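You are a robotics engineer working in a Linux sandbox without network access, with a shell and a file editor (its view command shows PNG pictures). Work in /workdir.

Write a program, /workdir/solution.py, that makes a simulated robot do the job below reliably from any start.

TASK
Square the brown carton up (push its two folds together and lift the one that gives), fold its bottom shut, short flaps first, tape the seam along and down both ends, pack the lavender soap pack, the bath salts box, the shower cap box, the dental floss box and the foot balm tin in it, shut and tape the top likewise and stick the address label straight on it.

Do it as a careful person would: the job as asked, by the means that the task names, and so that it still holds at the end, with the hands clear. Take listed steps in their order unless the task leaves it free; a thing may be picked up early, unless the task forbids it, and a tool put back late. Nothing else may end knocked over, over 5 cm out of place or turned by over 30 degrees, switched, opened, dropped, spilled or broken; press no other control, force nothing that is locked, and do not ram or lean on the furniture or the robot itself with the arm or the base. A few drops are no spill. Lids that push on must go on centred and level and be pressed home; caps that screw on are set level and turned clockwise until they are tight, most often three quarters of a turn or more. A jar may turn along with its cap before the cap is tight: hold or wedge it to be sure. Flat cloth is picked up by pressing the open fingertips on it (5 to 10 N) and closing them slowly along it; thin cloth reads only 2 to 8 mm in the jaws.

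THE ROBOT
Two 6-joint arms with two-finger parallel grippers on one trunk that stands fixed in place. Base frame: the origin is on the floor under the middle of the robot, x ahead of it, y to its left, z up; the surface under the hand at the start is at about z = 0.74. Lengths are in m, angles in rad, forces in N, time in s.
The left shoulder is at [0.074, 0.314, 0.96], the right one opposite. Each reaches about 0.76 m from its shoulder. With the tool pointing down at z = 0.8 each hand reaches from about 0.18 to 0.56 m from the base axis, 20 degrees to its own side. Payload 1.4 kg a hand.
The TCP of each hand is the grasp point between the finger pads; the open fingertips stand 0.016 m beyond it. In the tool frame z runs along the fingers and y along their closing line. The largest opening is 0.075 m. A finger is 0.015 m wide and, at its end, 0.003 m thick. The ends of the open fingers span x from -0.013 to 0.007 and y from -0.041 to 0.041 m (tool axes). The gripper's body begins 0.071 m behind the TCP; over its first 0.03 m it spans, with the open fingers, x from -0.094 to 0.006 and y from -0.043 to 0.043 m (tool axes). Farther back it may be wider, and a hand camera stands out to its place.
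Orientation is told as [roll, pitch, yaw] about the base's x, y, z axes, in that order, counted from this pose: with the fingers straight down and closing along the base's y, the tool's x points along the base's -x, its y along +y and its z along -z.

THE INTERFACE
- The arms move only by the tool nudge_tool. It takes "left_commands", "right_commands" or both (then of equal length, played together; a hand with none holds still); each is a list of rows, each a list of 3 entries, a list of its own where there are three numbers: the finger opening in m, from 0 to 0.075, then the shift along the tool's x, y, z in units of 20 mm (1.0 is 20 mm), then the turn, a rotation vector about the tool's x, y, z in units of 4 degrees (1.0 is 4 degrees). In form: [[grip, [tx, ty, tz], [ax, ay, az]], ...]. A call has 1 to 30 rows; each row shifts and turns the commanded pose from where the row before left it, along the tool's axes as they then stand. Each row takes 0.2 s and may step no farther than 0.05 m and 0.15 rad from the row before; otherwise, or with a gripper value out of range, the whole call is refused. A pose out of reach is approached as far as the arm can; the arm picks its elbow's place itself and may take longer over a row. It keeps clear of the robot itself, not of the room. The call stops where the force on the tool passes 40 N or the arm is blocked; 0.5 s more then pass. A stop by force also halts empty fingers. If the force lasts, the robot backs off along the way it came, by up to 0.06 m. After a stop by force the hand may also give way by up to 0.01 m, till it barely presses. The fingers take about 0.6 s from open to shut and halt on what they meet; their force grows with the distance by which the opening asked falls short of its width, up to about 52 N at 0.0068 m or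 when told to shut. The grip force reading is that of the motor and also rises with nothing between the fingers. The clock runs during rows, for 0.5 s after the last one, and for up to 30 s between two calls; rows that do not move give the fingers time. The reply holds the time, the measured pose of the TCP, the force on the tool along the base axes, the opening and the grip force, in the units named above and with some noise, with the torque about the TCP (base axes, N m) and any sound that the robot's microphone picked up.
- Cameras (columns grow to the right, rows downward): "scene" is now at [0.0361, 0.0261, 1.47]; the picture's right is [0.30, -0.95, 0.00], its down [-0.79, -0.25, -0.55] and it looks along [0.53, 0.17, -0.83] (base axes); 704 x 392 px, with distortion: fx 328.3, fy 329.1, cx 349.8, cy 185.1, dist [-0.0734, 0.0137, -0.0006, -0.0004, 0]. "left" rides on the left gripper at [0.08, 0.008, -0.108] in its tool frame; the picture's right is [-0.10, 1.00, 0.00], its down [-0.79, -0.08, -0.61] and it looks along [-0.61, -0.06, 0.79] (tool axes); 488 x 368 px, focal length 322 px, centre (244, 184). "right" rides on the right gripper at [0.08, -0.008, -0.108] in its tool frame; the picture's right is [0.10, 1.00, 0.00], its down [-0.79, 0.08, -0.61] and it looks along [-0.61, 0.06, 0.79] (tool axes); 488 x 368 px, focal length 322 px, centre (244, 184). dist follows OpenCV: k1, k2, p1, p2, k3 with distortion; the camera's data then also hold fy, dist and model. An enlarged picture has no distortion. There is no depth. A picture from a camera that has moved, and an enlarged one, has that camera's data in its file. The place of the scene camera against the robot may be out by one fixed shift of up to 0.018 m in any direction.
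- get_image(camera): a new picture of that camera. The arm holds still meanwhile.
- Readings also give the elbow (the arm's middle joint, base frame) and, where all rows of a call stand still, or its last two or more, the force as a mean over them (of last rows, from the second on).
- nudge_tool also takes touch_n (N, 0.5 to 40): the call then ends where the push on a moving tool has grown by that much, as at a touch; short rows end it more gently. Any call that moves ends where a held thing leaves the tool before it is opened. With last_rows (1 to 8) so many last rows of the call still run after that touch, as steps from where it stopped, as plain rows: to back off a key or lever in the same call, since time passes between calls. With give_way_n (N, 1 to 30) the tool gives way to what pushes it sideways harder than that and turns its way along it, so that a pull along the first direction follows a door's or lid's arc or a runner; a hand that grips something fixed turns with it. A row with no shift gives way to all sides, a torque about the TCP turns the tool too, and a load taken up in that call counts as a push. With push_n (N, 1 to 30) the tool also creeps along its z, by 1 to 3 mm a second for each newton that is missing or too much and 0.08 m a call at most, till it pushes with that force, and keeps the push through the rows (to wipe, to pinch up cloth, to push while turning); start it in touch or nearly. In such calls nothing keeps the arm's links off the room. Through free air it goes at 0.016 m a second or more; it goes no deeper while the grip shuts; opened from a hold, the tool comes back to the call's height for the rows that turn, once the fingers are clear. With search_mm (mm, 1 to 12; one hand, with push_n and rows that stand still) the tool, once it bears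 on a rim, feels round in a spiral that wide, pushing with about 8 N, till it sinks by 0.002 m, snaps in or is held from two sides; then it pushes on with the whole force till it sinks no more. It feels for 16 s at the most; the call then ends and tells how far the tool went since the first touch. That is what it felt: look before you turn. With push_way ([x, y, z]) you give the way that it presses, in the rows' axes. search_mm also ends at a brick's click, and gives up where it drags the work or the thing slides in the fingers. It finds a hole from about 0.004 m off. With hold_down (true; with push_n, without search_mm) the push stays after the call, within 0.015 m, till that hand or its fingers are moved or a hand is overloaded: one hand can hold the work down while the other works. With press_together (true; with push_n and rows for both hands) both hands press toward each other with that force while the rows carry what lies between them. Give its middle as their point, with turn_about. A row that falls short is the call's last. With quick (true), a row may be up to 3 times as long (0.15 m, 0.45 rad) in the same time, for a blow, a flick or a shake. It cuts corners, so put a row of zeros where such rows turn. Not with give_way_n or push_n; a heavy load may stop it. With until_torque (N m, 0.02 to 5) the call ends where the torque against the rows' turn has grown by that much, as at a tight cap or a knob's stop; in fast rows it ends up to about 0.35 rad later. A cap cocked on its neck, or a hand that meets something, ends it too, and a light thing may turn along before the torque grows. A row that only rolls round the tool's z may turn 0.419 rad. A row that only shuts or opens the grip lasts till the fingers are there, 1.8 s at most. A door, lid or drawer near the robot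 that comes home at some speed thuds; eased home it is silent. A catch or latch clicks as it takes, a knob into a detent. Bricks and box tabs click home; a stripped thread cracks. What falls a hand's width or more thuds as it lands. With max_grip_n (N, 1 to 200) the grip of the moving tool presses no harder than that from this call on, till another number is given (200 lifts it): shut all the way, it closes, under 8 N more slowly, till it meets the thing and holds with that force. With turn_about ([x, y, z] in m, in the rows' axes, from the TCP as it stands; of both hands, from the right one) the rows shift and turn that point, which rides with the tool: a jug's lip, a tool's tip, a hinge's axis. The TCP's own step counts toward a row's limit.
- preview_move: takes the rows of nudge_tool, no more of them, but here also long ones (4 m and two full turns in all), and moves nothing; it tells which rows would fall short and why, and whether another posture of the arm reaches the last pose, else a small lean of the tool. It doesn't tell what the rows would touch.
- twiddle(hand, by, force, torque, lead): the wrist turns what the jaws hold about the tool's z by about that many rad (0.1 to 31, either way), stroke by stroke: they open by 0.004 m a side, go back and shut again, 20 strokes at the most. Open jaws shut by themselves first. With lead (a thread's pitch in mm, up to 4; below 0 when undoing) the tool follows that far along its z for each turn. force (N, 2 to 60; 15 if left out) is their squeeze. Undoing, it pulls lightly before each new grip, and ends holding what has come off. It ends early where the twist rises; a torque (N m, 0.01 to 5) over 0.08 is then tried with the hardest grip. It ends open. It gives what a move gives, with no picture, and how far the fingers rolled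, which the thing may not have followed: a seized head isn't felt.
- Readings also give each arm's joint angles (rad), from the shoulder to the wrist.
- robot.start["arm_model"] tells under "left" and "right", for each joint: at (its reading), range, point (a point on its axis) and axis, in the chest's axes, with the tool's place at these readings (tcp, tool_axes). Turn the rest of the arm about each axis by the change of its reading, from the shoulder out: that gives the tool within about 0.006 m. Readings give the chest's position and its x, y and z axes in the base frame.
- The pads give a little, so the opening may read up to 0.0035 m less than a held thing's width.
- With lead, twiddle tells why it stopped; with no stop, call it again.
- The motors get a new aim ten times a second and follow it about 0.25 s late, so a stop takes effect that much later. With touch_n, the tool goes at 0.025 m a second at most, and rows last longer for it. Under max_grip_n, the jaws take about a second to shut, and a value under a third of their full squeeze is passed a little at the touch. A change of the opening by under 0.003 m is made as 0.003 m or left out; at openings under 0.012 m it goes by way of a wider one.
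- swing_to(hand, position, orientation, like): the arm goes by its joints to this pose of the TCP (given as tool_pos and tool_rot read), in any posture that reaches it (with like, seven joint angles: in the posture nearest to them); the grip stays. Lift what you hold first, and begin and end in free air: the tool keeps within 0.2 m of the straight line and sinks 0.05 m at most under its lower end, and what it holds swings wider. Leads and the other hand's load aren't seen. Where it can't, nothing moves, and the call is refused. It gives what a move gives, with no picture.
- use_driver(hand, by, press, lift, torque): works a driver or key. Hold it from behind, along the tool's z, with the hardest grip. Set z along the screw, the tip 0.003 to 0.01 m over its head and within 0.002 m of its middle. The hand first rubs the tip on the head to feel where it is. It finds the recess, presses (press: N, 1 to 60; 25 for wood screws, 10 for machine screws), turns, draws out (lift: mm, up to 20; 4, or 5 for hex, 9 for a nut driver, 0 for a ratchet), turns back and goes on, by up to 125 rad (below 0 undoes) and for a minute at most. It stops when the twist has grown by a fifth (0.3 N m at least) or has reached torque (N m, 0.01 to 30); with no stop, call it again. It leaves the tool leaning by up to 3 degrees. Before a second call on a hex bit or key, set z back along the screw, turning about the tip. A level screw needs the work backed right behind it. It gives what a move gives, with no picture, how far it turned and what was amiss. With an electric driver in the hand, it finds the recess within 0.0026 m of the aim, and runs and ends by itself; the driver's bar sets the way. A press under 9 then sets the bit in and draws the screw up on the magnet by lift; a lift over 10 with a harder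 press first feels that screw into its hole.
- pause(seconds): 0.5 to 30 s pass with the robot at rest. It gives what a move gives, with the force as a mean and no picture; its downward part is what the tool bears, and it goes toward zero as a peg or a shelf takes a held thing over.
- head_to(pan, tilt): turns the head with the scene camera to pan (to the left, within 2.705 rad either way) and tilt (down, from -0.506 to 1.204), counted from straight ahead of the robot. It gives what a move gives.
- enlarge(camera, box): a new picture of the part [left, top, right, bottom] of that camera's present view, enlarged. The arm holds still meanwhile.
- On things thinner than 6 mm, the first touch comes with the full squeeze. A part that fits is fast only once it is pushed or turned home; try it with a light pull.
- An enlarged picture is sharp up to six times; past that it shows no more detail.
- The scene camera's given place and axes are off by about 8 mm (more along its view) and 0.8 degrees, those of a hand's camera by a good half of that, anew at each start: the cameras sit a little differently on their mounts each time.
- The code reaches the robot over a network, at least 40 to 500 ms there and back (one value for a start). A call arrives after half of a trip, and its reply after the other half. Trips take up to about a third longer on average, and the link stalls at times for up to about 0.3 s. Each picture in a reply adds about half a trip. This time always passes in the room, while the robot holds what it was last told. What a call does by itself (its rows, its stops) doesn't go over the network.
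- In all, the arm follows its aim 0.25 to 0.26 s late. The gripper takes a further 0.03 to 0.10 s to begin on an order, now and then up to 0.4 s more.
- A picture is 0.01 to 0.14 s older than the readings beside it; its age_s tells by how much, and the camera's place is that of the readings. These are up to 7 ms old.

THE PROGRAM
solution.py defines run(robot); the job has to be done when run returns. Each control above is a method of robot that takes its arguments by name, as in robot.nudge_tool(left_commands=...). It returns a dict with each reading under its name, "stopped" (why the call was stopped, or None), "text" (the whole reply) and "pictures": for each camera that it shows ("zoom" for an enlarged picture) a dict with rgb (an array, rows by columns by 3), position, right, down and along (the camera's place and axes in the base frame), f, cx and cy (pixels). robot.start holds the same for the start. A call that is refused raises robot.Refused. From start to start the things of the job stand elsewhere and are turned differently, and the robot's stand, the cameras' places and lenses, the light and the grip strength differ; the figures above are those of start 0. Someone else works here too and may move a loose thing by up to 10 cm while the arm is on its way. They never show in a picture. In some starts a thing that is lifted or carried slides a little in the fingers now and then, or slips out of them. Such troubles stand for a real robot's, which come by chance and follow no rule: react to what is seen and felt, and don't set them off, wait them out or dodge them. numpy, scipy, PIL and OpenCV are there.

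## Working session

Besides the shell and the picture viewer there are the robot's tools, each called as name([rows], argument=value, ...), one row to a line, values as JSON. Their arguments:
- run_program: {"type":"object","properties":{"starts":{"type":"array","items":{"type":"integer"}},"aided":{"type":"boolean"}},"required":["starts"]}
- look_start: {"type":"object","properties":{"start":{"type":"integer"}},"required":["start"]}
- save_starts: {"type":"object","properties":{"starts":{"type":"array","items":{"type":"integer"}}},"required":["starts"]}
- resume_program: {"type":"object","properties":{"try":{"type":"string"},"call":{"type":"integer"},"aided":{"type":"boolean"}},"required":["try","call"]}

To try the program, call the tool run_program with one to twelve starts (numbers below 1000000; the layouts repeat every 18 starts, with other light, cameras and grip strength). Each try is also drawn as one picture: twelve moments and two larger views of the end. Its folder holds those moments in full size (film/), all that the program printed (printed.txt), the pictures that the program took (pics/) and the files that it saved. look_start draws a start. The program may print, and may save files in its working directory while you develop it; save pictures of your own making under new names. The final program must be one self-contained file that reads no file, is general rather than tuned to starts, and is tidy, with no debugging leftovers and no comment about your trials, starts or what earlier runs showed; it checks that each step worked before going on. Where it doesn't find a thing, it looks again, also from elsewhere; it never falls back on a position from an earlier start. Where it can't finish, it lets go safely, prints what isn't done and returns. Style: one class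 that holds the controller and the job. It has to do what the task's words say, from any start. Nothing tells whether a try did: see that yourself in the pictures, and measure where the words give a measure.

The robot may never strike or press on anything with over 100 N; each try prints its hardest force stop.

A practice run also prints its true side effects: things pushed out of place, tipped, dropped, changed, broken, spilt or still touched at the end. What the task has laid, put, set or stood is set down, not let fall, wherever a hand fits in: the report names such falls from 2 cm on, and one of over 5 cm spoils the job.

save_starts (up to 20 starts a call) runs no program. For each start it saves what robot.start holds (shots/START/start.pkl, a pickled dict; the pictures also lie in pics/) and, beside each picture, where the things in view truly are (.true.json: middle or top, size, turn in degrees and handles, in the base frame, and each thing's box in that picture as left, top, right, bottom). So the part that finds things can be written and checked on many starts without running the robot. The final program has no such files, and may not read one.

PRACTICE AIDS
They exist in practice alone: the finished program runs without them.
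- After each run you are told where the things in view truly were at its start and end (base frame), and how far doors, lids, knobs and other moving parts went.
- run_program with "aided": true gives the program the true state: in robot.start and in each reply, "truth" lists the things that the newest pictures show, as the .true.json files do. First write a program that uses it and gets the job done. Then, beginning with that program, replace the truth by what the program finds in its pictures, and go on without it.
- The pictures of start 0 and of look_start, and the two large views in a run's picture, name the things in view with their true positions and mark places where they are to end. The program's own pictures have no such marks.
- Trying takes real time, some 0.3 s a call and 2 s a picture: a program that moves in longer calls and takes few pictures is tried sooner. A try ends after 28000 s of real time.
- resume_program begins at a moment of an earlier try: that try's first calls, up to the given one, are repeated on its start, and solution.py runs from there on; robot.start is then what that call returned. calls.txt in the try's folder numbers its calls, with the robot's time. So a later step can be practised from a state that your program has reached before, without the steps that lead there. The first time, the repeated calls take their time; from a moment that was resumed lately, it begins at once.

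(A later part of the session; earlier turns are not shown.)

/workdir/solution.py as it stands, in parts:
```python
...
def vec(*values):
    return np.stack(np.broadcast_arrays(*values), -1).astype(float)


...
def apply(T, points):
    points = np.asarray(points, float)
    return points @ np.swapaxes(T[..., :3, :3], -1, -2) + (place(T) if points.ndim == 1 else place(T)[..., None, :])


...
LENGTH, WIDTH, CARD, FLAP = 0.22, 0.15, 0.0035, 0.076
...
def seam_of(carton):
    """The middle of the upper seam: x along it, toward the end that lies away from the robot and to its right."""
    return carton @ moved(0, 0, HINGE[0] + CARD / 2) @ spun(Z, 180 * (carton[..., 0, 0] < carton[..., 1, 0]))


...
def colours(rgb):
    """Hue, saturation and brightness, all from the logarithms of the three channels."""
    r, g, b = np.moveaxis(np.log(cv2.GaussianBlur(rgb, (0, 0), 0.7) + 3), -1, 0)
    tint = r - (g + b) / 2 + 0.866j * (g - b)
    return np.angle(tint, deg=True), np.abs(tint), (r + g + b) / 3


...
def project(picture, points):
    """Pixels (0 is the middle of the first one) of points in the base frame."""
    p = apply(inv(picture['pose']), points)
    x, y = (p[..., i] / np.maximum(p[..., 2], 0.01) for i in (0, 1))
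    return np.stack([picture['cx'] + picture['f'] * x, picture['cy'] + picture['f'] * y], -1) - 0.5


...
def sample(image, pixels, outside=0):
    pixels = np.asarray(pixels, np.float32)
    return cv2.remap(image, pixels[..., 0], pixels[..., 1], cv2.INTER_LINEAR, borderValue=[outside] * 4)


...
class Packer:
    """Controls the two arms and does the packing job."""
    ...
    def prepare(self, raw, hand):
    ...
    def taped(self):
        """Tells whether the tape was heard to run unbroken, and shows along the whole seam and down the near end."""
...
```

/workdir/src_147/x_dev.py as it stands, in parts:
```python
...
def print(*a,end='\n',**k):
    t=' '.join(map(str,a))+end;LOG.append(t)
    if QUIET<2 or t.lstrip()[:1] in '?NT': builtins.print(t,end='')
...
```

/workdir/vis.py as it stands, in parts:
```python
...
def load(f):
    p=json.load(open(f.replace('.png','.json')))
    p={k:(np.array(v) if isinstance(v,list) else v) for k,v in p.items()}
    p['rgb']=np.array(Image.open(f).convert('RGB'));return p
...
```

```bash
cd /workdir && python3 - <<'E'
import runpy,numpy as np,glob,pickle,json
from PIL import Image
g=runpy.run_path('/workdir/solution.py');globals().update({k:v for k,v in g.items() if not k.startswith('__')})
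line = np.r_[vec(np.linspace(-0.1, 0.1, 21), 0, 0), vec(-LENGTH / 2 - CARD, 0, vec(-0.025, -0.037))]
points = line[:, None] + vec(0, vec(-0.01, 0.01, -0.05, 0.05), 0)
for d in sorted(glob.glob('runs/1[34]?_start*')):
    F=sorted(glob.glob(d+'/pics/*zoom.png'),key=lambda f:int(f.split('/')[-1].split('_')[0]))
    if not F or not glob.glob(d+'/s18.pkl'): continue
    n=[int(f.split('/')[-1].split('_')[0]) for f in F];J=[json.load(open(f[:-3]+'json')) for f in F];fs=[j['f'] for j in J]
    G=[i for i in range(1,len(F)) if n[i]-n[i-1]>70]
    for i,tag in zip(G,('s8','s18')):
        k=next(k for k in range(i,len(F)) if fs[k]>fs[i]*1.25);j={**J[k],'rgb':np.array(Image.open(F[k]).convert('RGB'))}
        p=Packer.__new__(Packer);p.__dict__.update(pickle.load(open(f'{d}/{tag}.pkl','rb')));p.state=pickle.load(open('shots/0/start.pkl','rb'))
        pic=p.prepare(j,None);p.scene_picture=lambda *a:pic
        s=sample(colours(pic['rgb'])[1],project(pic,apply(seam_of(p.carton),points)))
        print(d,tag,p.taped(),(s[:21,:2].min()/np.median(s[:,2:])).round(1),(s[21:,:2]/np.median(s[:,2:])).round(1).ravel())
E
cmp solution.py keep_147.py
```

```text
runs/138_start42 s8 True 2.2 [2.5 2.5 2.5 2.4]
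runs/138_start42 s18 True 1.9 [2.2 2.1 2.1 2. ]
runs/139_start24 s8 True 2.1 [2.7 2.5 2.7 2.7]
runs/139_start24 s18 True 1.7 [2.2 2.1 2.3 2.2]
runs/139_start60 s8 True 1.9 [2.5 2.5 2.6 2.5]
runs/139_start60 s18 True 1.7 [2.1 2.1 2.2 2. ]
runs/139_start78 s8 True 1.9 [2.6 2.6 2.7 2.6]
runs/139_start78 s18 True 1.7 [2.3 2.2 2.3 2.1]
runs/139_start96 s8 True 1.8 [2.4 2.3 2.4 2.3]
runs/139_start96 s18 True 1.8 [2.2 2.1 2.2 2.1]
runs/143_start114 s8 True 2.1 [2.7 2.5 2.5 2.5]
runs/143_start114 s18 True 1.8 [2.1 2.1 2.2 2.1]
runs/143_start132 s8 True 2.0 [2.4 2.4 2.4 2.4]
runs/143_start132 s18 True 1.9 [2.  2.  2.1 2. ]
runs/143_start42 s8 True 2.1 [2.5 2.5 2.5 2.5]
runs/143_start42 s18 True 2.0 [2.1 2.1 2.2 2.1]
runs/143_start6 s8 True 2.2 [2.6 2.6 2.6 2.6]
runs/143_start6 s18 True 1.8 [2.2 2.2 2.2 2.2]
```

run_program(starts=[168,163,164,165,166,167,189,191,193,195,196,187], aided=false)

```text
start 168: the program ran to its end; ended at 1887 s after 868 calls; force stops 0; side effects: none; picture: runs/147_start168/film.png
truly, at the start (base frame, m): brown carton middle [0.238, -0.247, 0.742], turned -140.0 degrees; lavender soap pack middle [0.339, -0.041, 0.754], turned 102.0 degrees; brown carton inside top [0.209, -0.213, 0.818], turned -140.0 degrees; bath salts box middle [0.385, -0.117, 0.759], turned -140.0 degrees; shower cap box middle [0.449, -0.18, 0.751], turned -132.0 degrees; dental floss box middle [0.518, -0.11, 0.75], turned 18.0 degrees; foot balm tin middle [0.419, 0.04, 0.752], turned -81.0 degrees; address label middle [0.251, -0.619, 0.815], turned -135.0 degrees; brown carton left bottom flap middle [0.21, -0.159, 0.748], turned to 0.0 degrees (shut 90.0, open 0.0); brown carton back top flap middle [0.181, -0.412, 0.751], turned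 to 0.0 degrees (shut 90.0, open 0.0); brown carton front top flap middle [0.295, -0.315, 0.742], turned to 0.0 degrees (shut 90.0, open 0.0); brown carton left top flap middle [0.32, -0.289, 0.748], turned to 0.0 degrees (shut 90.0, open 0.0); brown carton front bottom flap middle [0.181, -0.179, 0.742], turned to 0.0 degrees (shut 90.0, open 0.0); label feeder middle [0.27, -0.637, 0.777], turned -135.0 degrees; brown carton left wall middle [0.265, -0.224, 0.748], turned to 2.0 degrees (shut 90.0, open 0.0); brown carton back wall middle [0.124, -0.344, 0.751], turned to 178.0 degrees (shut 90.0, open 0.0)
truly, at the end (base frame, m): brown carton middle [0.328, -0.082, 0.792], turned 37.0 degrees; address label middle [0.398, -0.17, 0.845], turned -54.0 degrees; brown carton left top flap middle [0.315, -0.188, 0.839], turned to 89.9 degrees (shut 90.0, open 0.0); brown carton left wall middle [0.284, -0.211, 0.792], turned to 90.5 degrees (shut 90.0, open 0.0); brown carton back top flap middle [0.396, -0.175, 0.843], turned to 90.2 degrees (shut 90.0, open 0.0); label feeder middle [0.27, -0.637, 0.777], turned -135.0 degrees; brown carton back wall middle [0.419, -0.206, 0.792], turned to 89.5 degrees (shut 90.0, open 0.0); brown carton front top flap middle [0.351, -0.112, 0.843], turned to 90.2 degrees (shut 90.0, open 0.0); brown carton right top flap middle [0.433, -0.099, 0.839], turned to 89.9 degrees (shut 90.0, open 0.0); blue tape gun middle [-0.027, -0.576, 0.769], turned -36.0 degrees; carton leaflet middle [0.431, -0.784, 0.873], turned -135.0 degrees
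truly, parts that move: brown carton left bottom flap turns from 90 (shut) to 0 (open) degrees: 0 at the start, -0.1 to 155.6 on the way, 89.7 at the end; brown carton back top flap turns from 90 (shut) to 0 (open) degrees: 0 at the start, -2.8 to 90.3 on the way, 90.2 at the end; brown carton front top flap turns from 90 (shut) to 0 (open) degrees: 0 at the start, -2.6 to 90.3 on the way, 90.2 at the end; brown carton left top flap turns from 90 (shut) to 0 (open) degrees: 0 at the start, -18.2 to 134.3 on the way, 89.9 at the end; brown carton front bottom flap turns from 90 (shut) to 0 (open) degrees: 0 at the start, -6.2 to 90.4 on the way, 90 at the end; brown carton left wall turns from 90 (shut) to 0 (open) degrees: 2 at the start, 2 to 135 on the way, 90.5 at the end; brown carton back wall turns from 90 (shut) to 0 (open) degrees: 178 at the start, 45 to 178 on the way, 89.5 at the end; brown carton back bottom flap turns from 90 (shut) to 0 (open) degrees: 0 at the start, -88 to 90.4 on the way, 90 at the end
The carton is packed, taped and labelled.

start 163: the program ran to its end; ended at 1613 s after 723 calls; force stops 0; side effects: none; picture: runs/147_start163/film.png
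truly, at the start (base frame, m): lavender soap pack middle [0.289, 0.158, 0.754], turned -56.0 degrees; brown carton inside top [0.473, -0.135, 0.818], turned -85.0 degrees; bath salts box middle [0.363, 0.059, 0.759], turned -101.0 degrees; shower cap box middle [0.474, 0.295, 0.751], turned 76.0 degrees; dental floss box middle [0.406, 0.175, 0.75], turned 119.0 degrees; foot balm tin middle [0.486, 0.14, 0.752], turned 167.0 degrees; address label middle [0.692, -0.28, 0.815], turned -90.0 degrees; brown carton left bottom flap middle [0.429, -0.103, 0.748], turned to 0.0 degrees (shut 90.0, open 0.0); brown carton front bottom flap middle [0.428, -0.139, 0.742], turned to 0.0 degrees (shut 90.0, open 0.0); wall lamp plug middle [0.548, 0.462, 1.122], turned -90.0 degrees; brown carton back bottom flap middle [0.441, -0.288, 0.751], turned to 0.0 degrees (shut 90.0, open 0.0); brown carton left wall middle [0.514, -0.096, 0.748], turned to 2.0 degrees (shut 90.0, open 0.0); brown carton back wall middle [0.53, -0.281, 0.751], turned to 178.0 degrees (shut 90.0, open 0.0); brown carton left top flap middle [0.599, -0.089, 0.748], turned to 0.0 degrees (shut 90.0, open 0.0); brown carton front top flap middle [0.605, -0.124, 0.742], turned to 0.0 degrees (shut 90.0, open 0.0); brown carton back top flap middle [0.618, -0.273, 0.751], turned to 0.0 degrees (shut 90.0, open 0.0)
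truly, at the end (base frame, m): brown carton middle [0.42, -0.168, 0.792], turned 147.0 degrees; address label middle [0.445, -0.133, 0.845], turned -122.0 degrees; wall lamp plug middle [0.548, 0.462, 1.122], turned -90.0 degrees; brown carton front top flap middle [0.441, -0.136, 0.843], turned to 90.2 degrees (shut 90.0, open 0.0); blue tape gun middle [0.55, -0.498, 0.769], turned 16.0 degrees; brown carton right top flap middle [0.4, -0.065, 0.839], turned to 90.0 degrees (shut 90.0, open 0.0); brown carton left top flap middle [0.524, -0.144, 0.839], turned to 90.0 degrees (shut 90.0, open 0.0); wall lamp cord middle [0.545, 0.396, 1.343]
truly, parts that move: brown carton left bottom flap turns from 90 (shut) to 0 (open) degrees: 0 at the start, -0.3 to 152.3 on the way, 89.7 at the end; brown carton front bottom flap turns from 90 (shut) to 0 (open) degrees: 0 at the start, -11.6 to 90.4 on the way, 90 at the end; brown carton back bottom flap turns from 90 (shut) to 0 (open) degrees: 0 at the start, -68.9 to 90.4 on the way, 90 at the end; brown carton left wall turns from 90 (shut) to 0 (open) degrees: 2 at the start, 2 to 135 on the way, 90.5 at the end; brown carton back wall turns from 90 (shut) to 0 (open) degrees: 178 at the start, 45 to 178 on the way, 89.5 at the end; brown carton left top flap turns from 90 (shut) to 0 (open) degrees: 0 at the start, -17.4 to 134.2 on the way, 90 at the end; brown carton front top flap turns from 90 (shut) to 0 (open) degrees: 0 at the start, -2.3 to 90.3 on the way, 90.2 at the end; brown carton back top flap turns from 90 (shut) to 0 (open) degrees: 0 at the start, -1.5 to 90.3 on the way, 90.3 at the end
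The carton is packed, taped and labelled.

start 164: the program ran to its end; ended at 1656 s after 744 calls; force stops 0; side effects: none; picture: runs/147_start164/film.png
truly, at the start (base frame, m): brown carton middle [0.298, 0.084, 0.742], turned -95.0 degrees; lavender soap pack middle [0.351, 0.502, 0.754], turned 3.0 degrees; brown carton inside top [0.253, 0.088, 0.818], turned -95.0 degrees; bath salts box middle [0.31, 0.286, 0.759], turned -138.0 degrees; shower cap box middle [0.334, 0.407, 0.751], turned -97.0 degrees; dental floss box middle [0.434, 0.345, 0.75], turned 90.0 degrees; foot balm tin middle [0.254, 0.429, 0.752], turned 131.0 degrees; address label middle [0.635, -0.138, 0.815], turned -82.0 degrees; brown carton back wall middle [0.286, -0.065, 0.751], turned to 178.0 degrees (shut 90.0, open 0.0); brown carton back bottom flap middle [0.197, -0.058, 0.751], turned to 0.0 degrees (shut 90.0, open 0.0); brown carton left wall middle [0.3, 0.119, 0.748], turned to 2.0 degrees (shut 90.0, open 0.0); brown carton front bottom flap middle [0.209, 0.092, 0.742], turned to 0.0 degrees (shut 90.0, open 0.0); brown carton back top flap middle [0.374, -0.072, 0.751], turned to 0.0 degrees (shut 90.0, open 0.0); brown carton left bottom flap middle [0.216, 0.126, 0.748], turned to 0.0 degrees (shut 90.0, open 0.0); brown carton front top flap middle [0.386, 0.077, 0.742], turned to 0.0 degrees (shut 90.0, open 0.0); brown carton left top flap middle [0.385, 0.113, 0.748], turned to 0.0 degrees (shut 90.0, open 0.0)
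truly, at the end (base frame, m): brown carton middle [0.449, 0.109, 0.792], turned 0.0 degrees; address label middle [0.443, 0.06, 0.845], turned -91.0 degrees; blue tape gun middle [0.397, -0.351, 0.769], turned 30.0 degrees; brown carton front top flap middle [0.449, 0.071, 0.843], turned to 90.3 degrees (shut 90.0, open 0.0); brown carton left top flap middle [0.376, 0.033, 0.839], turned to 90.0 degrees (shut 90.0, open 0.0); wall lamp cord middle [0.495, 0.596, 1.343]; brown carton left wall middle [0.338, 0.032, 0.792], turned to 89.2 degrees (shut 90.0, open 0.0)
truly, parts that move: brown carton back wall turns from 90 (shut) to 0 (open) degrees: 178 at the start, 45 to 178 on the way, 90.8 at the end; brown carton back bottom flap turns from 90 (shut) to 0 (open) degrees: 0 at the start, -80.9 to 90.4 on the way, 90 at the end; brown carton left wall turns from 90 (shut) to 0 (open) degrees: 2 at the start, 2 to 135 on the way, 89.2 at the end; brown carton front bottom flap turns from 90 (shut) to 0 (open) degrees: 0 at the start, -4.3 to 90.4 on the way, 90 at the end; brown carton back top flap turns from 90 (shut) to 0 (open) degrees: 0 at the start, -0.3 to 90.3 on the way, 90.2 at the end; brown carton left bottom flap turns from 90 (shut) to 0 (open) degrees: 0 at the start, -1.7 to 151.7 on the way, 89.7 at the end; brown carton front top flap turns from 90 (shut) to 0 (open) degrees: 0 at the start, -2.2 to 90.3 on the way, 90.3 at the end; brown carton left top flap turns from 90 (shut) to 0 (open) degrees: 0 at the start, -18.1 to 139 on the way, 90 at the end
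The carton is packed, taped and labelled.

start 165: the program ran to its end; ended at 1397 s after 674 calls; force stops 0; side effects: none; picture: runs/147_start165/film.png
truly, at the start (base frame, m): lavender soap pack middle [0.339, 0.287, 0.754], turned -87.0 degrees; brown carton inside top [0.336, 0.013, 0.818], turned -77.0 degrees; bath salts box middle [0.438, 0.247, 0.759], turned -167.0 degrees; shower cap box middle [0.44, 0.381, 0.751], turned 96.0 degrees; dental floss box middle [0.333, 0.392, 0.75], turned -95.0 degrees; foot balm tin middle [0.546, 0.271, 0.752], turned 167.0 degrees; brown carton front bottom flap middle [0.292, 0.003, 0.742], turned to 0.0 degrees (shut 90.0, open 0.0); brown carton left bottom flap middle [0.288, 0.038, 0.748], turned to 0.0 degrees (shut 90.0, open 0.0); brown carton back bottom flap middle [0.325, -0.143, 0.751], turned to 0.0 degrees (shut 90.0, open 0.0); brown carton left wall middle [0.371, 0.057, 0.748], turned to 2.0 degrees (shut 90.0, open 0.0); brown carton back wall middle [0.412, -0.124, 0.751], turned to 178.0 degrees (shut 90.0, open 0.0); brown carton left top flap middle [0.454, 0.076, 0.748], turned to 0.0 degrees (shut 90.0, open 0.0); brown carton front top flap middle [0.466, 0.042, 0.742], turned to 0.0 degrees (shut 90.0, open 0.0); brown carton back top flap middle [0.499, -0.104, 0.751], turned to 0.0 degrees (shut 90.0, open 0.0); wall lamp plug middle [0.598, 0.612, 1.122], turned -90.0 degrees
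truly, at the end (base frame, m): brown carton middle [0.4, 0.03, 0.792], turned 161.0 degrees; address label middle [0.419, 0.077, 0.845], turned -108.0 degrees; brown carton right top flap middle [0.356, 0.127, 0.839], turned to 90.0 degrees (shut 90.0, open 0.0); brown carton right wall middle [0.32, 0.14, 0.792], turned to 90.5 degrees (shut 90.0, open 0.0); brown carton back top flap middle [0.439, 0.139, 0.843], turned to 90.3 degrees (shut 90.0, open 0.0); brown carton back wall middle [0.452, 0.175, 0.792], turned to 89.5 degrees (shut 90.0, open 0.0); wall lamp plug middle [0.598, 0.612, 1.122], turned -90.0 degrees; blue tape gun middle [0.565, -0.37, 0.769], turned -8.0 degrees; brown carton front top flap middle [0.412, 0.066, 0.843], turned to 90.2 degrees (shut 90.0, open 0.0)
truly, parts that move: brown carton front bottom flap turns from 90 (shut) to 0 (open) degrees: 0 at the start, -8.2 to 90.4 on the way, 90 at the end; brown carton left bottom flap turns from 90 (shut) to 0 (open) degrees: 0 at the start, -0.8 to 152.2 on the way, 89.7 at the end; brown carton back bottom flap turns from 90 (shut) to 0 (open) degrees: 0 at the start, -86.7 to 90.4 on the way, 90 at the end; brown carton left wall turns from 90 (shut) to 0 (open) degrees: 2 at the start, 2 to 135 on the way, 90.5 at the end; brown carton back wall turns from 90 (shut) to 0 (open) degrees: 178 at the start, 45 to 178 on the way, 89.5 at the end; brown carton left top flap turns from 90 (shut) to 0 (open) degrees: 0 at the start, -20.8 to 134.3 on the way, 90 at the end; brown carton front top flap turns from 90 (shut) to 0 (open) degrees: 0 at the start, -1.9 to 90.4 on the way, 90.2 at the end; brown carton back top flap turns from 90 (shut) to 0 (open) degrees: 0 at the start, -1.6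 to 90.3 on the way, 90.3 at the end
The carton is packed, taped and labelled.

start 166: the program ran to its end; ended at 1615 s after 712 calls; force stops 0; side effects: none; picture: runs/147_start166/film.png
truly, at the start (base frame, m): lavender soap pack middle [0.452, 0.09, 0.754], turned 168.0 degrees; brown carton inside top [0.483, -0.123, 0.818], turned -110.0 degrees; bath salts box middle [0.505, 0.294, 0.759], turned 38.0 degrees; shower cap box middle [0.504, 0.202, 0.751], turned -28.0 degrees; dental floss box middle [0.374, 0.248, 0.75], turned -8.0 degrees; foot balm tin middle [0.4, 0.169, 0.752], turned -94.0 degrees; address label middle [0.714, -0.321, 0.815], turned -95.0 degrees; wall lamp plug middle [0.598, 0.462, 1.122], turned -90.0 degrees; brown carton right bottom flap middle [0.38, -0.282, 0.744], turned to -0.0 degrees (shut 90.0, open 0.0); brown carton back bottom flap middle [0.389, -0.248, 0.751], turned to 0.0 degrees (shut 90.0, open 0.0); brown carton right wall middle [0.46, -0.312, 0.744], turned to 2.0 degrees (shut 90.0, open 0.0); brown carton back wall middle [0.472, -0.279, 0.751], turned to 178.0 degrees (shut 90.0, open 0.0); brown carton right top flap middle [0.54, -0.341, 0.744], turned to -0.0 degrees (shut 90.0, open 0.0); brown carton back top flap middle [0.555, -0.31, 0.751], turned to 0.0 degrees (shut 90.0, open 0.0)
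truly, at the end (base frame, m): brown carton middle [0.417, -0.181, 0.792], turned 146.0 degrees; address label middle [0.44, -0.138, 0.845], turned -124.0 degrees; wall lamp plug middle [0.598, 0.462, 1.122], turned -90.0 degrees; brown carton front top flap middle [0.438, -0.15, 0.843], turned to 90.2 degrees (shut 90.0, open 0.0); brown carton right top flap middle [0.399, -0.078, 0.839], turned to 89.9 degrees (shut 90.0, open 0.0); brown carton left top flap middle [0.522, -0.159, 0.839], turned to 89.9 degrees (shut 90.0, open 0.0); brown carton back top flap middle [0.483, -0.087, 0.843], turned to 90.3 degrees (shut 90.0, open 0.0); brown carton right wall middle [0.368, -0.056, 0.792], turned to 90.8 degrees (shut 90.0, open 0.0); brown carton left wall middle [0.553, -0.181, 0.792], turned to 90.8 degrees (shut 90.0, open 0.0)
truly, parts that move: brown carton right bottom flap turns from 90 (shut) to 0 (open) degrees: -0 at the start, -0.1 to 154.4 on the way, 89.7 at the end; brown carton back bottom flap turns from 90 (shut) to 0 (open) degrees: 0 at the start, -79.1 to 90.4 on the way, 90 at the end; brown carton right wall turns from 90 (shut) to 0 (open) degrees: 2 at the start, 2 to 135 on the way, 90.8 at the end; brown carton back wall turns from 90 (shut) to 0 (open) degrees: 178 at the start, 45 to 178 on the way, 89.2 at the end; brown carton right top flap turns from 90 (shut) to 0 (open) degrees: -0 at the start, -18.2 to 143.4 on the way, 89.9 at the end; brown carton back top flap turns from 90 (shut) to 0 (open) degrees: 0 at the start, -1.1 to 90.3 on the way, 90.3 at the end; brown carton left bottom flap turns from 90 (shut) to 0 (open) degrees: 0 at the start, 0 to 154.1 on the way, 89.7 at the end; brown carton front bottom flap turns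 from 90 (shut) to 0 (open) degrees: 0 at the start, -13.9 to 90.4 on the way, 90 at the end
The carton is packed, taped and labelled.

start 167: the program ran to its end; ended at 1530 s after 755 calls; force stops 0; side effects: none; picture: runs/147_start167/film.png
truly, at the start (base frame, m): brown carton middle [0.353, -0.078, 0.742], turned -93.0 degrees; lavender soap pack middle [0.336, 0.112, 0.754], turned -93.0 degrees; brown carton inside top [0.309, -0.075, 0.818], turned -93.0 degrees; bath salts box middle [0.435, 0.38, 0.759], turned 28.0 degrees; shower cap box middle [0.503, 0.182, 0.751], turned -86.0 degrees; dental floss box middle [0.486, 0.281, 0.75], turned 60.0 degrees; foot balm tin middle [0.368, 0.215, 0.752], turned -22.0 degrees; address label middle [0.694, -0.202, 0.815], turned -69.0 degrees; brown carton left wall middle [0.355, -0.043, 0.748], turned to 2.0 degrees (shut 90.0, open 0.0); brown carton front bottom flap middle [0.265, -0.073, 0.742], turned to 0.0 degrees (shut 90.0, open 0.0); brown carton left bottom flap middle [0.27, -0.038, 0.748], turned to 0.0 degrees (shut 90.0, open 0.0); brown carton back wall middle [0.345, -0.227, 0.751], turned to 178.0 degrees (shut 90.0, open 0.0); brown carton back bottom flap middle [0.257, -0.223, 0.751], turned to 0.0 degrees (shut 90.0, open 0.0); brown carton front top flap middle [0.442, -0.083, 0.742], turned to 0.0 degrees (shut 90.0, open 0.0); brown carton left top flap middle [0.44, -0.047, 0.748], turned to 0.0 degrees (shut 90.0, open 0.0); brown carton back top flap middle [0.434, -0.232, 0.751], turned to 0.0 degrees (shut 90.0, open 0.0)
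truly, at the end (base frame, m): brown carton middle [0.406, -0.177, 0.792], turned 134.0 degrees; address label middle [0.442, -0.143, 0.845], turned -132.0 degrees; brown carton front top flap middle [0.434, -0.15, 0.843], turned to 90.2 degrees (shut 90.0, open 0.0); blue tape gun middle [0.506, -0.466, 0.769], turned -10.0 degrees; brown carton left top flap middle [0.514, -0.176, 0.839], turned to 89.9 degrees (shut 90.0, open 0.0); brown carton left wall middle [0.54, -0.204, 0.792], turned to 90.7 degrees (shut 90.0, open 0.0); brown carton right top flap middle [0.41, -0.071, 0.839], turned to 89.9 degrees (shut 90.0, open 0.0); brown carton back top flap middle [0.491, -0.098, 0.843], turned to 90.2 degrees (shut 90.0, open 0.0); brown carton right wall middle [0.384, -0.043, 0.792], turned to 90.7 degrees (shut 90.0, open 0.0)
truly, parts that move: brown carton left wall turns from 90 (shut) to 0 (open) degrees: 2 at the start, 2 to 135 on the way, 90.7 at the end; brown carton front bottom flap turns from 90 (shut) to 0 (open) degrees: 0 at the start, -11.6 to 90.3 on the way, 90 at the end; brown carton left bottom flap turns from 90 (shut) to 0 (open) degrees: 0 at the start, 0 to 146.6 on the way, 89.7 at the end; brown carton back wall turns from 90 (shut) to 0 (open) degrees: 178 at the start, 45 to 178 on the way, 89.3 at the end; brown carton back bottom flap turns from 90 (shut) to 0 (open) degrees: 0 at the start, -85.6 to 90.4 on the way, 90 at the end; brown carton front top flap turns from 90 (shut) to 0 (open) degrees: 0 at the start, -2.4 to 90.3 on the way, 90.2 at the end; brown carton left top flap turns from 90 (shut) to 0 (open) degrees: 0 at the start, -22.9 to 134.1 on the way, 89.9 at the end; brown carton back top flap turns from 90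 (shut) to 0 (open) degrees: 0 at the start, -0.8 to 90.3 on the way, 90.2 at the end
The carton is packed, taped and labelled.

start 189: the program ran to its end; ended at 1649 s after 718 calls; force stops 0; side effects: none; picture: runs/147_start189/film.png
truly, at the start (base frame, m): brown carton middle [0.39, -0.009, 0.742], turned -94.0 degrees; lavender soap pack middle [0.247, 0.201, 0.754], turned -23.0 degrees; brown carton inside top [0.345, -0.005, 0.818], turned -94.0 degrees; bath salts box middle [0.32, 0.286, 0.759], turned 7.0 degrees; shower cap box middle [0.41, 0.227, 0.751], turned -90.0 degrees; dental floss box middle [0.445, 0.325, 0.75], turned 57.0 degrees; foot balm tin middle [0.326, 0.407, 0.752], turned 90.0 degrees; address label middle [0.591, -0.138, 0.815], turned -92.0 degrees; blue tape gun middle [0.403, -0.416, 0.769], turned -16.0 degrees; brown carton right bottom flap middle [0.292, -0.187, 0.744], turned to -0.0 degrees (shut 90.0, open 0.0); brown carton right wall middle [0.377, -0.193, 0.744], turned to 2.0 degrees (shut 90.0, open 0.0); brown carton back bottom flap middle [0.291, -0.152, 0.751], turned to 0.0 degrees (shut 90.0, open 0.0); brown carton left bottom flap middle [0.308, 0.032, 0.748], turned to 0.0 degrees (shut 90.0, open 0.0); brown carton back wall middle [0.379, -0.158, 0.751], turned to 178.0 degrees (shut 90.0, open 0.0); brown carton left wall middle [0.392, 0.027, 0.748], turned to 2.0 degrees (shut 90.0, open 0.0); brown carton left top flap middle [0.477, 0.021, 0.748], turned to 0.0 degrees (shut 90.0, open 0.0)
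truly, at the end (base frame, m): brown carton middle [0.385, -0.273, 0.792], turned 138.0 degrees; address label middle [0.421, -0.234, 0.845], turned 49.0 degrees; brown carton front top flap middle [0.41, -0.244, 0.843], turned to 90.2 degrees (shut 90.0, open 0.0); blue tape gun middle [0.402, -0.413, 0.769], turned -15.0 degrees; brown carton right top flap middle [0.381, -0.167, 0.839], turned to 89.9 degrees (shut 90.0, open 0.0); brown carton left top flap middle [0.492, -0.264, 0.839], turned to 89.9 degrees (shut 90.0, open 0.0); wall lamp plug middle [0.498, 0.612, 1.122], turned -90.0 degrees; brown carton back top flap middle [0.463, -0.187, 0.843], turned to 90.2 degrees (shut 90.0, open 0.0); brown carton left wall middle [0.52, -0.29, 0.792], turned to 90.6 degrees (shut 90.0, open 0.0); brown carton right wall middle [0.353, -0.141, 0.792], turned to 90.6 degrees (shut 90.0, open 0.0); brown carton back wall middle [0.488, -0.159, 0.792], turned to 89.4 degrees (shut 90.0, open 0.0)
truly, parts that move: brown carton right bottom flap turns from 90 (shut) to 0 (open) degrees: -0 at the start, -0.1 to 154.7 on the way, 89.7 at the end; brown carton right wall turns from 90 (shut) to 0 (open) degrees: 2 at the start, 2 to 135 on the way, 90.6 at the end; brown carton back bottom flap turns from 90 (shut) to 0 (open) degrees: 0 at the start, -87.4 to 90.4 on the way, 90 at the end; brown carton left bottom flap turns from 90 (shut) to 0 (open) degrees: 0 at the start, 0 to 152.5 on the way, 89.7 at the end; brown carton back wall turns from 90 (shut) to 0 (open) degrees: 178 at the start, 45 to 178 on the way, 89.4 at the end; brown carton left wall turns from 90 (shut) to 0 (open) degrees: 2 at the start, 2 to 135 on the way, 90.6 at the end; brown carton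 left top flap turns from 90 (shut) to 0 (open) degrees: 0 at the start, -19.7 to 134.3 on the way, 89.9 at the end; brown carton back top flap turns from 90 (shut) to 0 (open) degrees: 0 at the start, -1.5 to 90.3 on the way, 90.2 at the end
The carton is packed, taped and labelled.

start 191: the program ran to its end; ended at 1564 s after 731 calls; force stops 0; side effects: none; picture: runs/147_start191/film.png
truly, at the start (base frame, m): brown carton middle [0.37, -0.054, 0.742], turned -74.0 degrees; lavender soap pack middle [0.371, 0.216, 0.754], turned 108.0 degrees; brown carton inside top [0.328, -0.066, 0.818], turned -74.0 degrees; bath salts box middle [0.341, 0.342, 0.759], turned -155.0 degrees; shower cap box middle [0.45, 0.168, 0.751], turned 82.0 degrees; dental floss box middle [0.227, 0.081, 0.75], turned -163.0 degrees; foot balm tin middle [0.236, 0.22, 0.752], turned 171.0 degrees; address label middle [0.625, -0.309, 0.815], turned -89.0 degrees; brown carton left bottom flap middle [0.279, -0.044, 0.748], turned to 0.0 degrees (shut 90.0, open 0.0); brown carton front bottom flap middle [0.285, -0.079, 0.742], turned to 0.0 degrees (shut 90.0, open 0.0); brown carton left wall middle [0.361, -0.02, 0.748], turned to 2.0 degrees (shut 90.0, open 0.0); brown carton back bottom flap middle [0.327, -0.223, 0.751], turned to 0.0 degrees (shut 90.0, open 0.0); brown carton back wall middle [0.412, -0.198, 0.751], turned to 178.0 degrees (shut 90.0, open 0.0); brown carton left top flap middle [0.442, 0.003, 0.748], turned to 0.0 degrees (shut 90.0, open 0.0); brown carton front top flap middle [0.456, -0.029, 0.742], turned to 0.0 degrees (shut 90.0, open 0.0); brown carton back top flap middle [0.497, -0.174, 0.751], turned to 0.0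 degrees (shut 90.0, open 0.0)
truly, at the end (base frame, m): brown carton middle [0.291, -0.125, 0.792], turned 107.0 degrees; address label middle [0.337, -0.112, 0.845], turned 17.0 degrees; wall lamp plug middle [0.498, 0.462, 1.122], turned -90.0 degrees; brown carton left top flap middle [0.388, -0.173, 0.839], turned to 89.9 degrees (shut 90.0, open 0.0); brown carton left wall middle [0.399, -0.209, 0.792], turned to 90.7 degrees (shut 90.0, open 0.0); brown carton front top flap middle [0.328, -0.113, 0.843], turned to 90.2 degrees (shut 90.0, open 0.0); blue tape gun middle [0.494, -0.519, 0.769], turned 18.0 degrees; brown carton back top flap middle [0.402, -0.092, 0.843], turned to 90.2 degrees (shut 90.0, open 0.0); wall lamp cord middle [0.495, 0.396, 1.343]; brown carton right top flap middle [0.343, -0.033, 0.839], turned to 89.9 degrees (shut 90.0, open 0.0)
truly, parts that move: brown carton left bottom flap turns from 90 (shut) to 0 (open) degrees: 0 at the start, -1 to 152.7 on the way, 89.7 at the end; brown carton front bottom flap turns from 90 (shut) to 0 (open) degrees: 0 at the start, -11.1 to 90.4 on the way, 90 at the end; brown carton left wall turns from 90 (shut) to 0 (open) degrees: 2 at the start, 2 to 135 on the way, 90.7 at the end; brown carton back bottom flap turns from 90 (shut) to 0 (open) degrees: 0 at the start, -83.9 to 90.4 on the way, 90 at the end; brown carton back wall turns from 90 (shut) to 0 (open) degrees: 178 at the start, 45 to 178 on the way, 89.3 at the end; brown carton left top flap turns from 90 (shut) to 0 (open) degrees: 0 at the start, -17.3 to 134.2 on the way, 89.9 at the end; brown carton front top flap turns from 90 (shut) to 0 (open) degrees: 0 at the start, -2.2 to 90.3 on the way, 90.2 at the end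; brown carton back top flap turns from 90 (shut) to 0 (open) degrees: 0 at the start, -1.2 to 90.3 on the way, 90.2 at the end
The carton is packed, taped and labelled.

start 193: the program ran to its end; ended at 1499 s after 717 calls; force stops 0; side effects: none; picture: runs/147_start193/film.png
truly, at the start (base frame, m): brown carton middle [0.428, -0.11, 0.742], turned -103.0 degrees; lavender soap pack middle [0.347, 0.072, 0.754], turned 123.0 degrees; brown carton inside top [0.384, -0.099, 0.818], turned -103.0 degrees; bath salts box middle [0.486, 0.066, 0.759], turned -7.0 degrees; shower cap box middle [0.446, 0.258, 0.751], turned -111.0 degrees; dental floss box middle [0.29, 0.272, 0.75], turned -25.0 degrees; foot balm tin middle [0.385, 0.172, 0.752], turned -78.0 degrees; address label middle [0.665, -0.236, 0.815], turned -117.0 degrees; blue tape gun middle [0.461, -0.53, 0.769], turned -10.0 degrees; brown carton left bottom flap middle [0.353, -0.056, 0.748], turned to 0.0 degrees (shut 90.0, open 0.0); brown carton right wall middle [0.386, -0.29, 0.744], turned to 2.0 degrees (shut 90.0, open 0.0); brown carton right bottom flap middle [0.303, -0.27, 0.744], turned to -0.0 degrees (shut 90.0, open 0.0); brown carton front bottom flap middle [0.341, -0.089, 0.742], turned to 0.0 degrees (shut 90.0, open 0.0); brown carton right top flap middle [0.469, -0.309, 0.744], turned to -0.0 degrees (shut 90.0, open 0.0); brown carton left wall middle [0.436, -0.075, 0.748], turned to 2.0 degrees (shut 90.0, open 0.0); brown carton back wall middle [0.394, -0.256, 0.751], turned to 178.0 degrees (shut 90.0, open 0.0)
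truly, at the end (base frame, m): brown carton middle [0.305, 0.013, 0.792], turned 120.0 degrees; address label middle [0.344, 0.036, 0.845], turned 30.0 degrees; wall lamp plug middle [0.548, 0.462, 1.122], turned -90.0 degrees; blue tape gun middle [0.452, -0.527, 0.769], turned -10.0 degrees; brown carton right wall middle [0.316, 0.147, 0.792], turned to 90.5 degrees (shut 90.0, open 0.0); brown carton right top flap middle [0.335, 0.114, 0.839], turned to 89.9 degrees (shut 90.0, open 0.0); brown carton back top flap middle [0.406, 0.069, 0.843], turned to 90.2 degrees (shut 90.0, open 0.0); brown carton front top flap middle [0.338, 0.032, 0.843], turned to 90.2 degrees (shut 90.0, open 0.0)
truly, parts that move: brown carton left bottom flap turns from 90 (shut) to 0 (open) degrees: 0 at the start, -2.7 to 148.7 on the way, 89.7 at the end; brown carton right wall turns from 90 (shut) to 0 (open) degrees: 2 at the start, 2 to 135 on the way, 90.5 at the end; brown carton right bottom flap turns from 90 (shut) to 0 (open) degrees: -0 at the start, -0 to 145.4 on the way, 89.7 at the end; brown carton front bottom flap turns from 90 (shut) to 0 (open) degrees: 0 at the start, -14.1 to 90.3 on the way, 90 at the end; brown carton right top flap turns from 90 (shut) to 0 (open) degrees: -0 at the start, -18.5 to 141.1 on the way, 89.9 at the end; brown carton left wall turns from 90 (shut) to 0 (open) degrees: 2 at the start, 2 to 135 on the way, 90.5 at the end; brown carton back wall turns from 90 (shut) to 0 (open) degrees: 178 at the start, 45 to 178 on the way, 89.5 at the end; brown carton back bottom flap turns from 90 (shut) to 0 (open) degrees: 0 at the start, -85.3 to 90.3 on the way, 90 at the end
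The carton is packed, taped and labelled.

start 195: the program ran to its end; ended at 1816 s after 768 calls; force stops 0; side effects: none; picture: runs/147_start195/film.png
truly, at the start (base frame, m): lavender soap pack middle [0.405, 0.323, 0.754], turned 75.0 degrees; brown carton inside top [0.468, 0.061, 0.818], turned -107.0 degrees; bath salts box middle [0.492, 0.264, 0.759], turned -71.0 degrees; shower cap box middle [0.582, 0.262, 0.751], turned -70.0 degrees; dental floss box middle [0.609, 0.453, 0.75], turned 93.0 degrees; foot balm tin middle [0.516, 0.367, 0.752], turned -170.0 degrees; address label middle [0.768, -0.033, 0.815], turned -59.0 degrees; brown carton back bottom flap middle [0.383, -0.07, 0.751], turned to 0.0 degrees (shut 90.0, open 0.0); brown carton front bottom flap middle [0.426, 0.074, 0.742], turned to 0.0 degrees (shut 90.0, open 0.0); brown carton left bottom flap middle [0.439, 0.107, 0.748], turned to 0.0 degrees (shut 90.0, open 0.0); brown carton back wall middle [0.468, -0.095, 0.751], turned to 178.0 degrees (shut 90.0, open 0.0); brown carton left wall middle [0.521, 0.082, 0.748], turned to 2.0 degrees (shut 90.0, open 0.0); brown carton back top flap middle [0.553, -0.12, 0.751], turned to 0.0 degrees (shut 90.0, open 0.0); brown carton front top flap middle [0.596, 0.024, 0.742], turned to 0.0 degrees (shut 90.0, open 0.0); brown carton left top flap middle [0.602, 0.058, 0.748], turned to 0.0 degrees (shut 90.0, open 0.0); wall lamp plug middle [0.648, 0.662, 1.122], turned -90.0 degrees
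truly, at the end (base frame, m): brown carton middle [0.54, 0.038, 0.792], turned -34.0 degrees; address label middle [0.477, -0.05, 0.845], turned -124.0 degrees; blue tape gun middle [0.54, -0.315, 0.769], turned 19.0 degrees
truly, parts that move: brown carton back bottom flap turns from 90 (shut) to 0 (open) degrees: 0 at the start, -89.5 to 90.5 on the way, 90 at the end; brown carton front bottom flap turns from 90 (shut) to 0 (open) degrees: 0 at the start, -5.4 to 90.4 on the way, 90 at the end; brown carton left bottom flap turns from 90 (shut) to 0 (open) degrees: 0 at the start, -0.1 to 152.9 on the way, 89.7 at the end; brown carton back wall turns from 90 (shut) to 0 (open) degrees: 178 at the start, 45 to 178 on the way, 89.6 at the end; brown carton left wall turns from 90 (shut) to 0 (open) degrees: 2 at the start, 2 to 135 on the way, 90.4 at the end; brown carton back top flap turns from 90 (shut) to 0 (open) degrees: 0 at the start, -4.1 to 90.3 on the way, 90.2 at the end; brown carton front top flap turns from 90 (shut) to 0 (open) degrees: 0 at the start, -0.5 to 90.3 on the way, 90.2 at the end; brown carton left top flap turns from 90 (shut) to 0 (open) degrees: 0 at the start, -18.8 to 134.1 on the way, 89.9 at the end
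The carton is packed, taped and labelled.

start 196: the program ran to its end; ended at 1510 s after 740 calls; force stops 0; side effects: none; picture: runs/147_start196/film.png
truly, at the start (base frame, m): brown carton middle [0.504, -0.092, 0.742], turned -99.0 degrees; lavender soap pack middle [0.321, 0.158, 0.754], turned -161.0 degrees; brown carton inside top [0.459, -0.085, 0.818], turned -99.0 degrees; bath salts box middle [0.437, 0.117, 0.759], turned -154.0 degrees; shower cap box middle [0.336, 0.249, 0.751], turned -40.0 degrees; dental floss box middle [0.452, 0.203, 0.75], turned 165.0 degrees; foot balm tin middle [0.389, 0.339, 0.752], turned 112.0 degrees; address label middle [0.7, -0.255, 0.815], turned -90.0 degrees; blue tape gun middle [0.437, -0.44, 0.769], turned -13.0 degrees; brown carton right bottom flap middle [0.392, -0.262, 0.744], turned to -0.0 degrees (shut 90.0, open 0.0); brown carton left bottom flap middle [0.425, -0.044, 0.748], turned to 0.0 degrees (shut 90.0, open 0.0); brown carton back bottom flap middle [0.393, -0.227, 0.751], turned to 0.0 degrees (shut 90.0, open 0.0); brown carton right wall middle [0.476, -0.275, 0.744], turned to 2.0 degrees (shut 90.0, open 0.0); brown carton front bottom flap middle [0.416, -0.078, 0.742], turned to 0.0 degrees (shut 90.0, open 0.0); brown carton back wall middle [0.481, -0.24, 0.751], turned to 178.0 degrees (shut 90.0, open 0.0); brown carton left wall middle [0.509, -0.057, 0.748], turned to 2.0 degrees (shut 90.0, open 0.0)
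truly, at the end (base frame, m): brown carton middle [0.291, -0.058, 0.792], turned 113.0 degrees; address label middle [0.335, -0.044, 0.845], turned 23.0 degrees; blue tape gun middle [0.43, -0.436, 0.769], turned -10.0 degrees; brown carton left top flap middle [0.392, -0.097, 0.839], turned to 89.9 degrees (shut 90.0, open 0.0); brown carton left wall middle [0.406, -0.132, 0.792], turned to 90.4 degrees (shut 90.0, open 0.0); brown carton front top flap middle [0.326, -0.043, 0.843], turned to 90.2 degrees (shut 90.0, open 0.0); brown carton right wall middle [0.318, 0.074, 0.792], turned to 90.4 degrees (shut 90.0, open 0.0); brown carton right top flap middle [0.333, 0.039, 0.839], turned to 89.9 degrees (shut 90.0, open 0.0)
truly, parts that move: brown carton right bottom flap turns from 90 (shut) to 0 (open) degrees: -0 at the start, -0.1 to 155 on the way, 89.7 at the end; brown carton left bottom flap turns from 90 (shut) to 0 (open) degrees: 0 at the start, 0 to 155.9 on the way, 89.7 at the end; brown carton back bottom flap turns from 90 (shut) to 0 (open) degrees: 0 at the start, -74.4 to 90.4 on the way, 90 at the end; brown carton right wall turns from 90 (shut) to 0 (open) degrees: 2 at the start, 2 to 135 on the way, 90.4 at the end; brown carton front bottom flap turns from 90 (shut) to 0 (open) degrees: 0 at the start, -12.8 to 90.4 on the way, 90 at the end; brown carton back wall turns from 90 (shut) to 0 (open) degrees: 178 at the start, 45 to 178 on the way, 89.6 at the end; brown carton left wall turns from 90 (shut) to 0 (open) degrees: 2 at the start, 2 to 135 on the way, 90.4 at the end; brown carton right top flap turns from 90 (shut) to 0 (open) degrees: -0 at the start, -18.4 to 146.1 on the way, 89.9 at the end
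The carton is packed, taped and labelled.

start 187: the program ran to its end; ended at 1505 s after 698 calls; force stops 0; side effects: none; picture: runs/147_start187/film.png
truly, at the start (base frame, m): brown carton middle [0.426, 0.039, 0.742], turned -92.0 degrees; lavender soap pack middle [0.352, 0.226, 0.754], turned 92.0 degrees; brown carton inside top [0.381, 0.041, 0.818], turned -92.0 degrees; bath salts box middle [0.33, 0.336, 0.759], turned 92.0 degrees; shower cap box middle [0.433, 0.288, 0.751], turned -112.0 degrees; dental floss box middle [0.385, 0.445, 0.75], turned 28.0 degrees; foot balm tin middle [0.248, 0.269, 0.752], turned 164.0 degrees; address label middle [0.635, -0.202, 0.815], turned -69.0 degrees; blue tape gun middle [0.433, -0.408, 0.769], turned -7.0 degrees; brown carton left bottom flap middle [0.342, 0.078, 0.748], turned to 0.0 degrees (shut 90.0, open 0.0); brown carton front bottom flap middle [0.337, 0.043, 0.742], turned to 0.0 degrees (shut 90.0, open 0.0); brown carton right bottom flap middle [0.333, -0.142, 0.744], turned to -0.0 degrees (shut 90.0, open 0.0); brown carton left wall middle [0.427, 0.074, 0.748], turned to 2.0 degrees (shut 90.0, open 0.0); brown carton right wall middle [0.418, -0.146, 0.744], turned to 2.0 degrees (shut 90.0, open 0.0); brown carton back bottom flap middle [0.331, -0.107, 0.751], turned to 0.0 degrees (shut 90.0, open 0.0); brown carton back wall middle [0.419, -0.111, 0.751], turned to 178.0 degrees (shut 90.0, open 0.0)
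truly, at the end (base frame, m): brown carton middle [0.374, -0.109, 0.792], turned 125.0 degrees; address label middle [0.414, -0.079, 0.845], turned -145.0 degrees; wall lamp plug middle [0.497, 0.612, 1.122], turned -90.0 degrees; blue tape gun middle [0.431, -0.407, 0.769], turned -7.0 degrees; brown carton front top flap middle [0.405, -0.087, 0.843], turned to 90.2 degrees (shut 90.0, open 0.0); brown carton left top flap middle [0.478, -0.125, 0.839], turned to 89.9 degrees (shut 90.0, open 0.0); wall lamp cord middle [0.495, 0.546, 1.343]; brown carton left wall middle [0.501, -0.156, 0.792], turned to 89.1 degrees (shut 90.0, open 0.0)
truly, parts that move: brown carton left bottom flap turns from 90 (shut) to 0 (open) degrees: 0 at the start, -0.5 to 149.4 on the way, 89.7 at the end; brown carton front bottom flap turns from 90 (shut) to 0 (open) degrees: 0 at the start, -15.9 to 90.3 on the way, 90 at the end; brown carton right bottom flap turns from 90 (shut) to 0 (open) degrees: -0 at the start, -0.1 to 149.9 on the way, 89.7 at the end; brown carton left wall turns from 90 (shut) to 0 (open) degrees: 2 at the start, 2 to 135 on the way, 89.1 at the end; brown carton right wall turns from 90 (shut) to 0 (open) degrees: 2 at the start, 2 to 135 on the way, 89.1 at the end; brown carton back bottom flap turns from 90 (shut) to 0 (open) degrees: 0 at the start, -84.2 to 90.3 on the way, 90 at the end; brown carton back wall turns from 90 (shut) to 0 (open) degrees: 178 at the start, 45 to 178 on the way, 90.9 at the end; brown carton back top flap turns from 90 (shut) to 0 (open) degrees: 0 at the start, -2 to 90.3 on the way, 90.2 at the end
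The carton is packed, taped and labelled.
```

```bash
cd /workdir && cmp solution.py keep_147.py && cmp solution.py runs/147_start168/solution.py && echo same && python3 ver.py 147
```

```text
same
start163 tape passes 2
start164 tape passes 2
start165 tape passes 2
start166 tape passes 2
start167 tape passes 2
start168 tape passes 2
start187 tape passes 2
start189 tape passes 2
start191 tape passes 2
start193 tape passes 2
start195 tape passes 2
start196 tape passes 2
```

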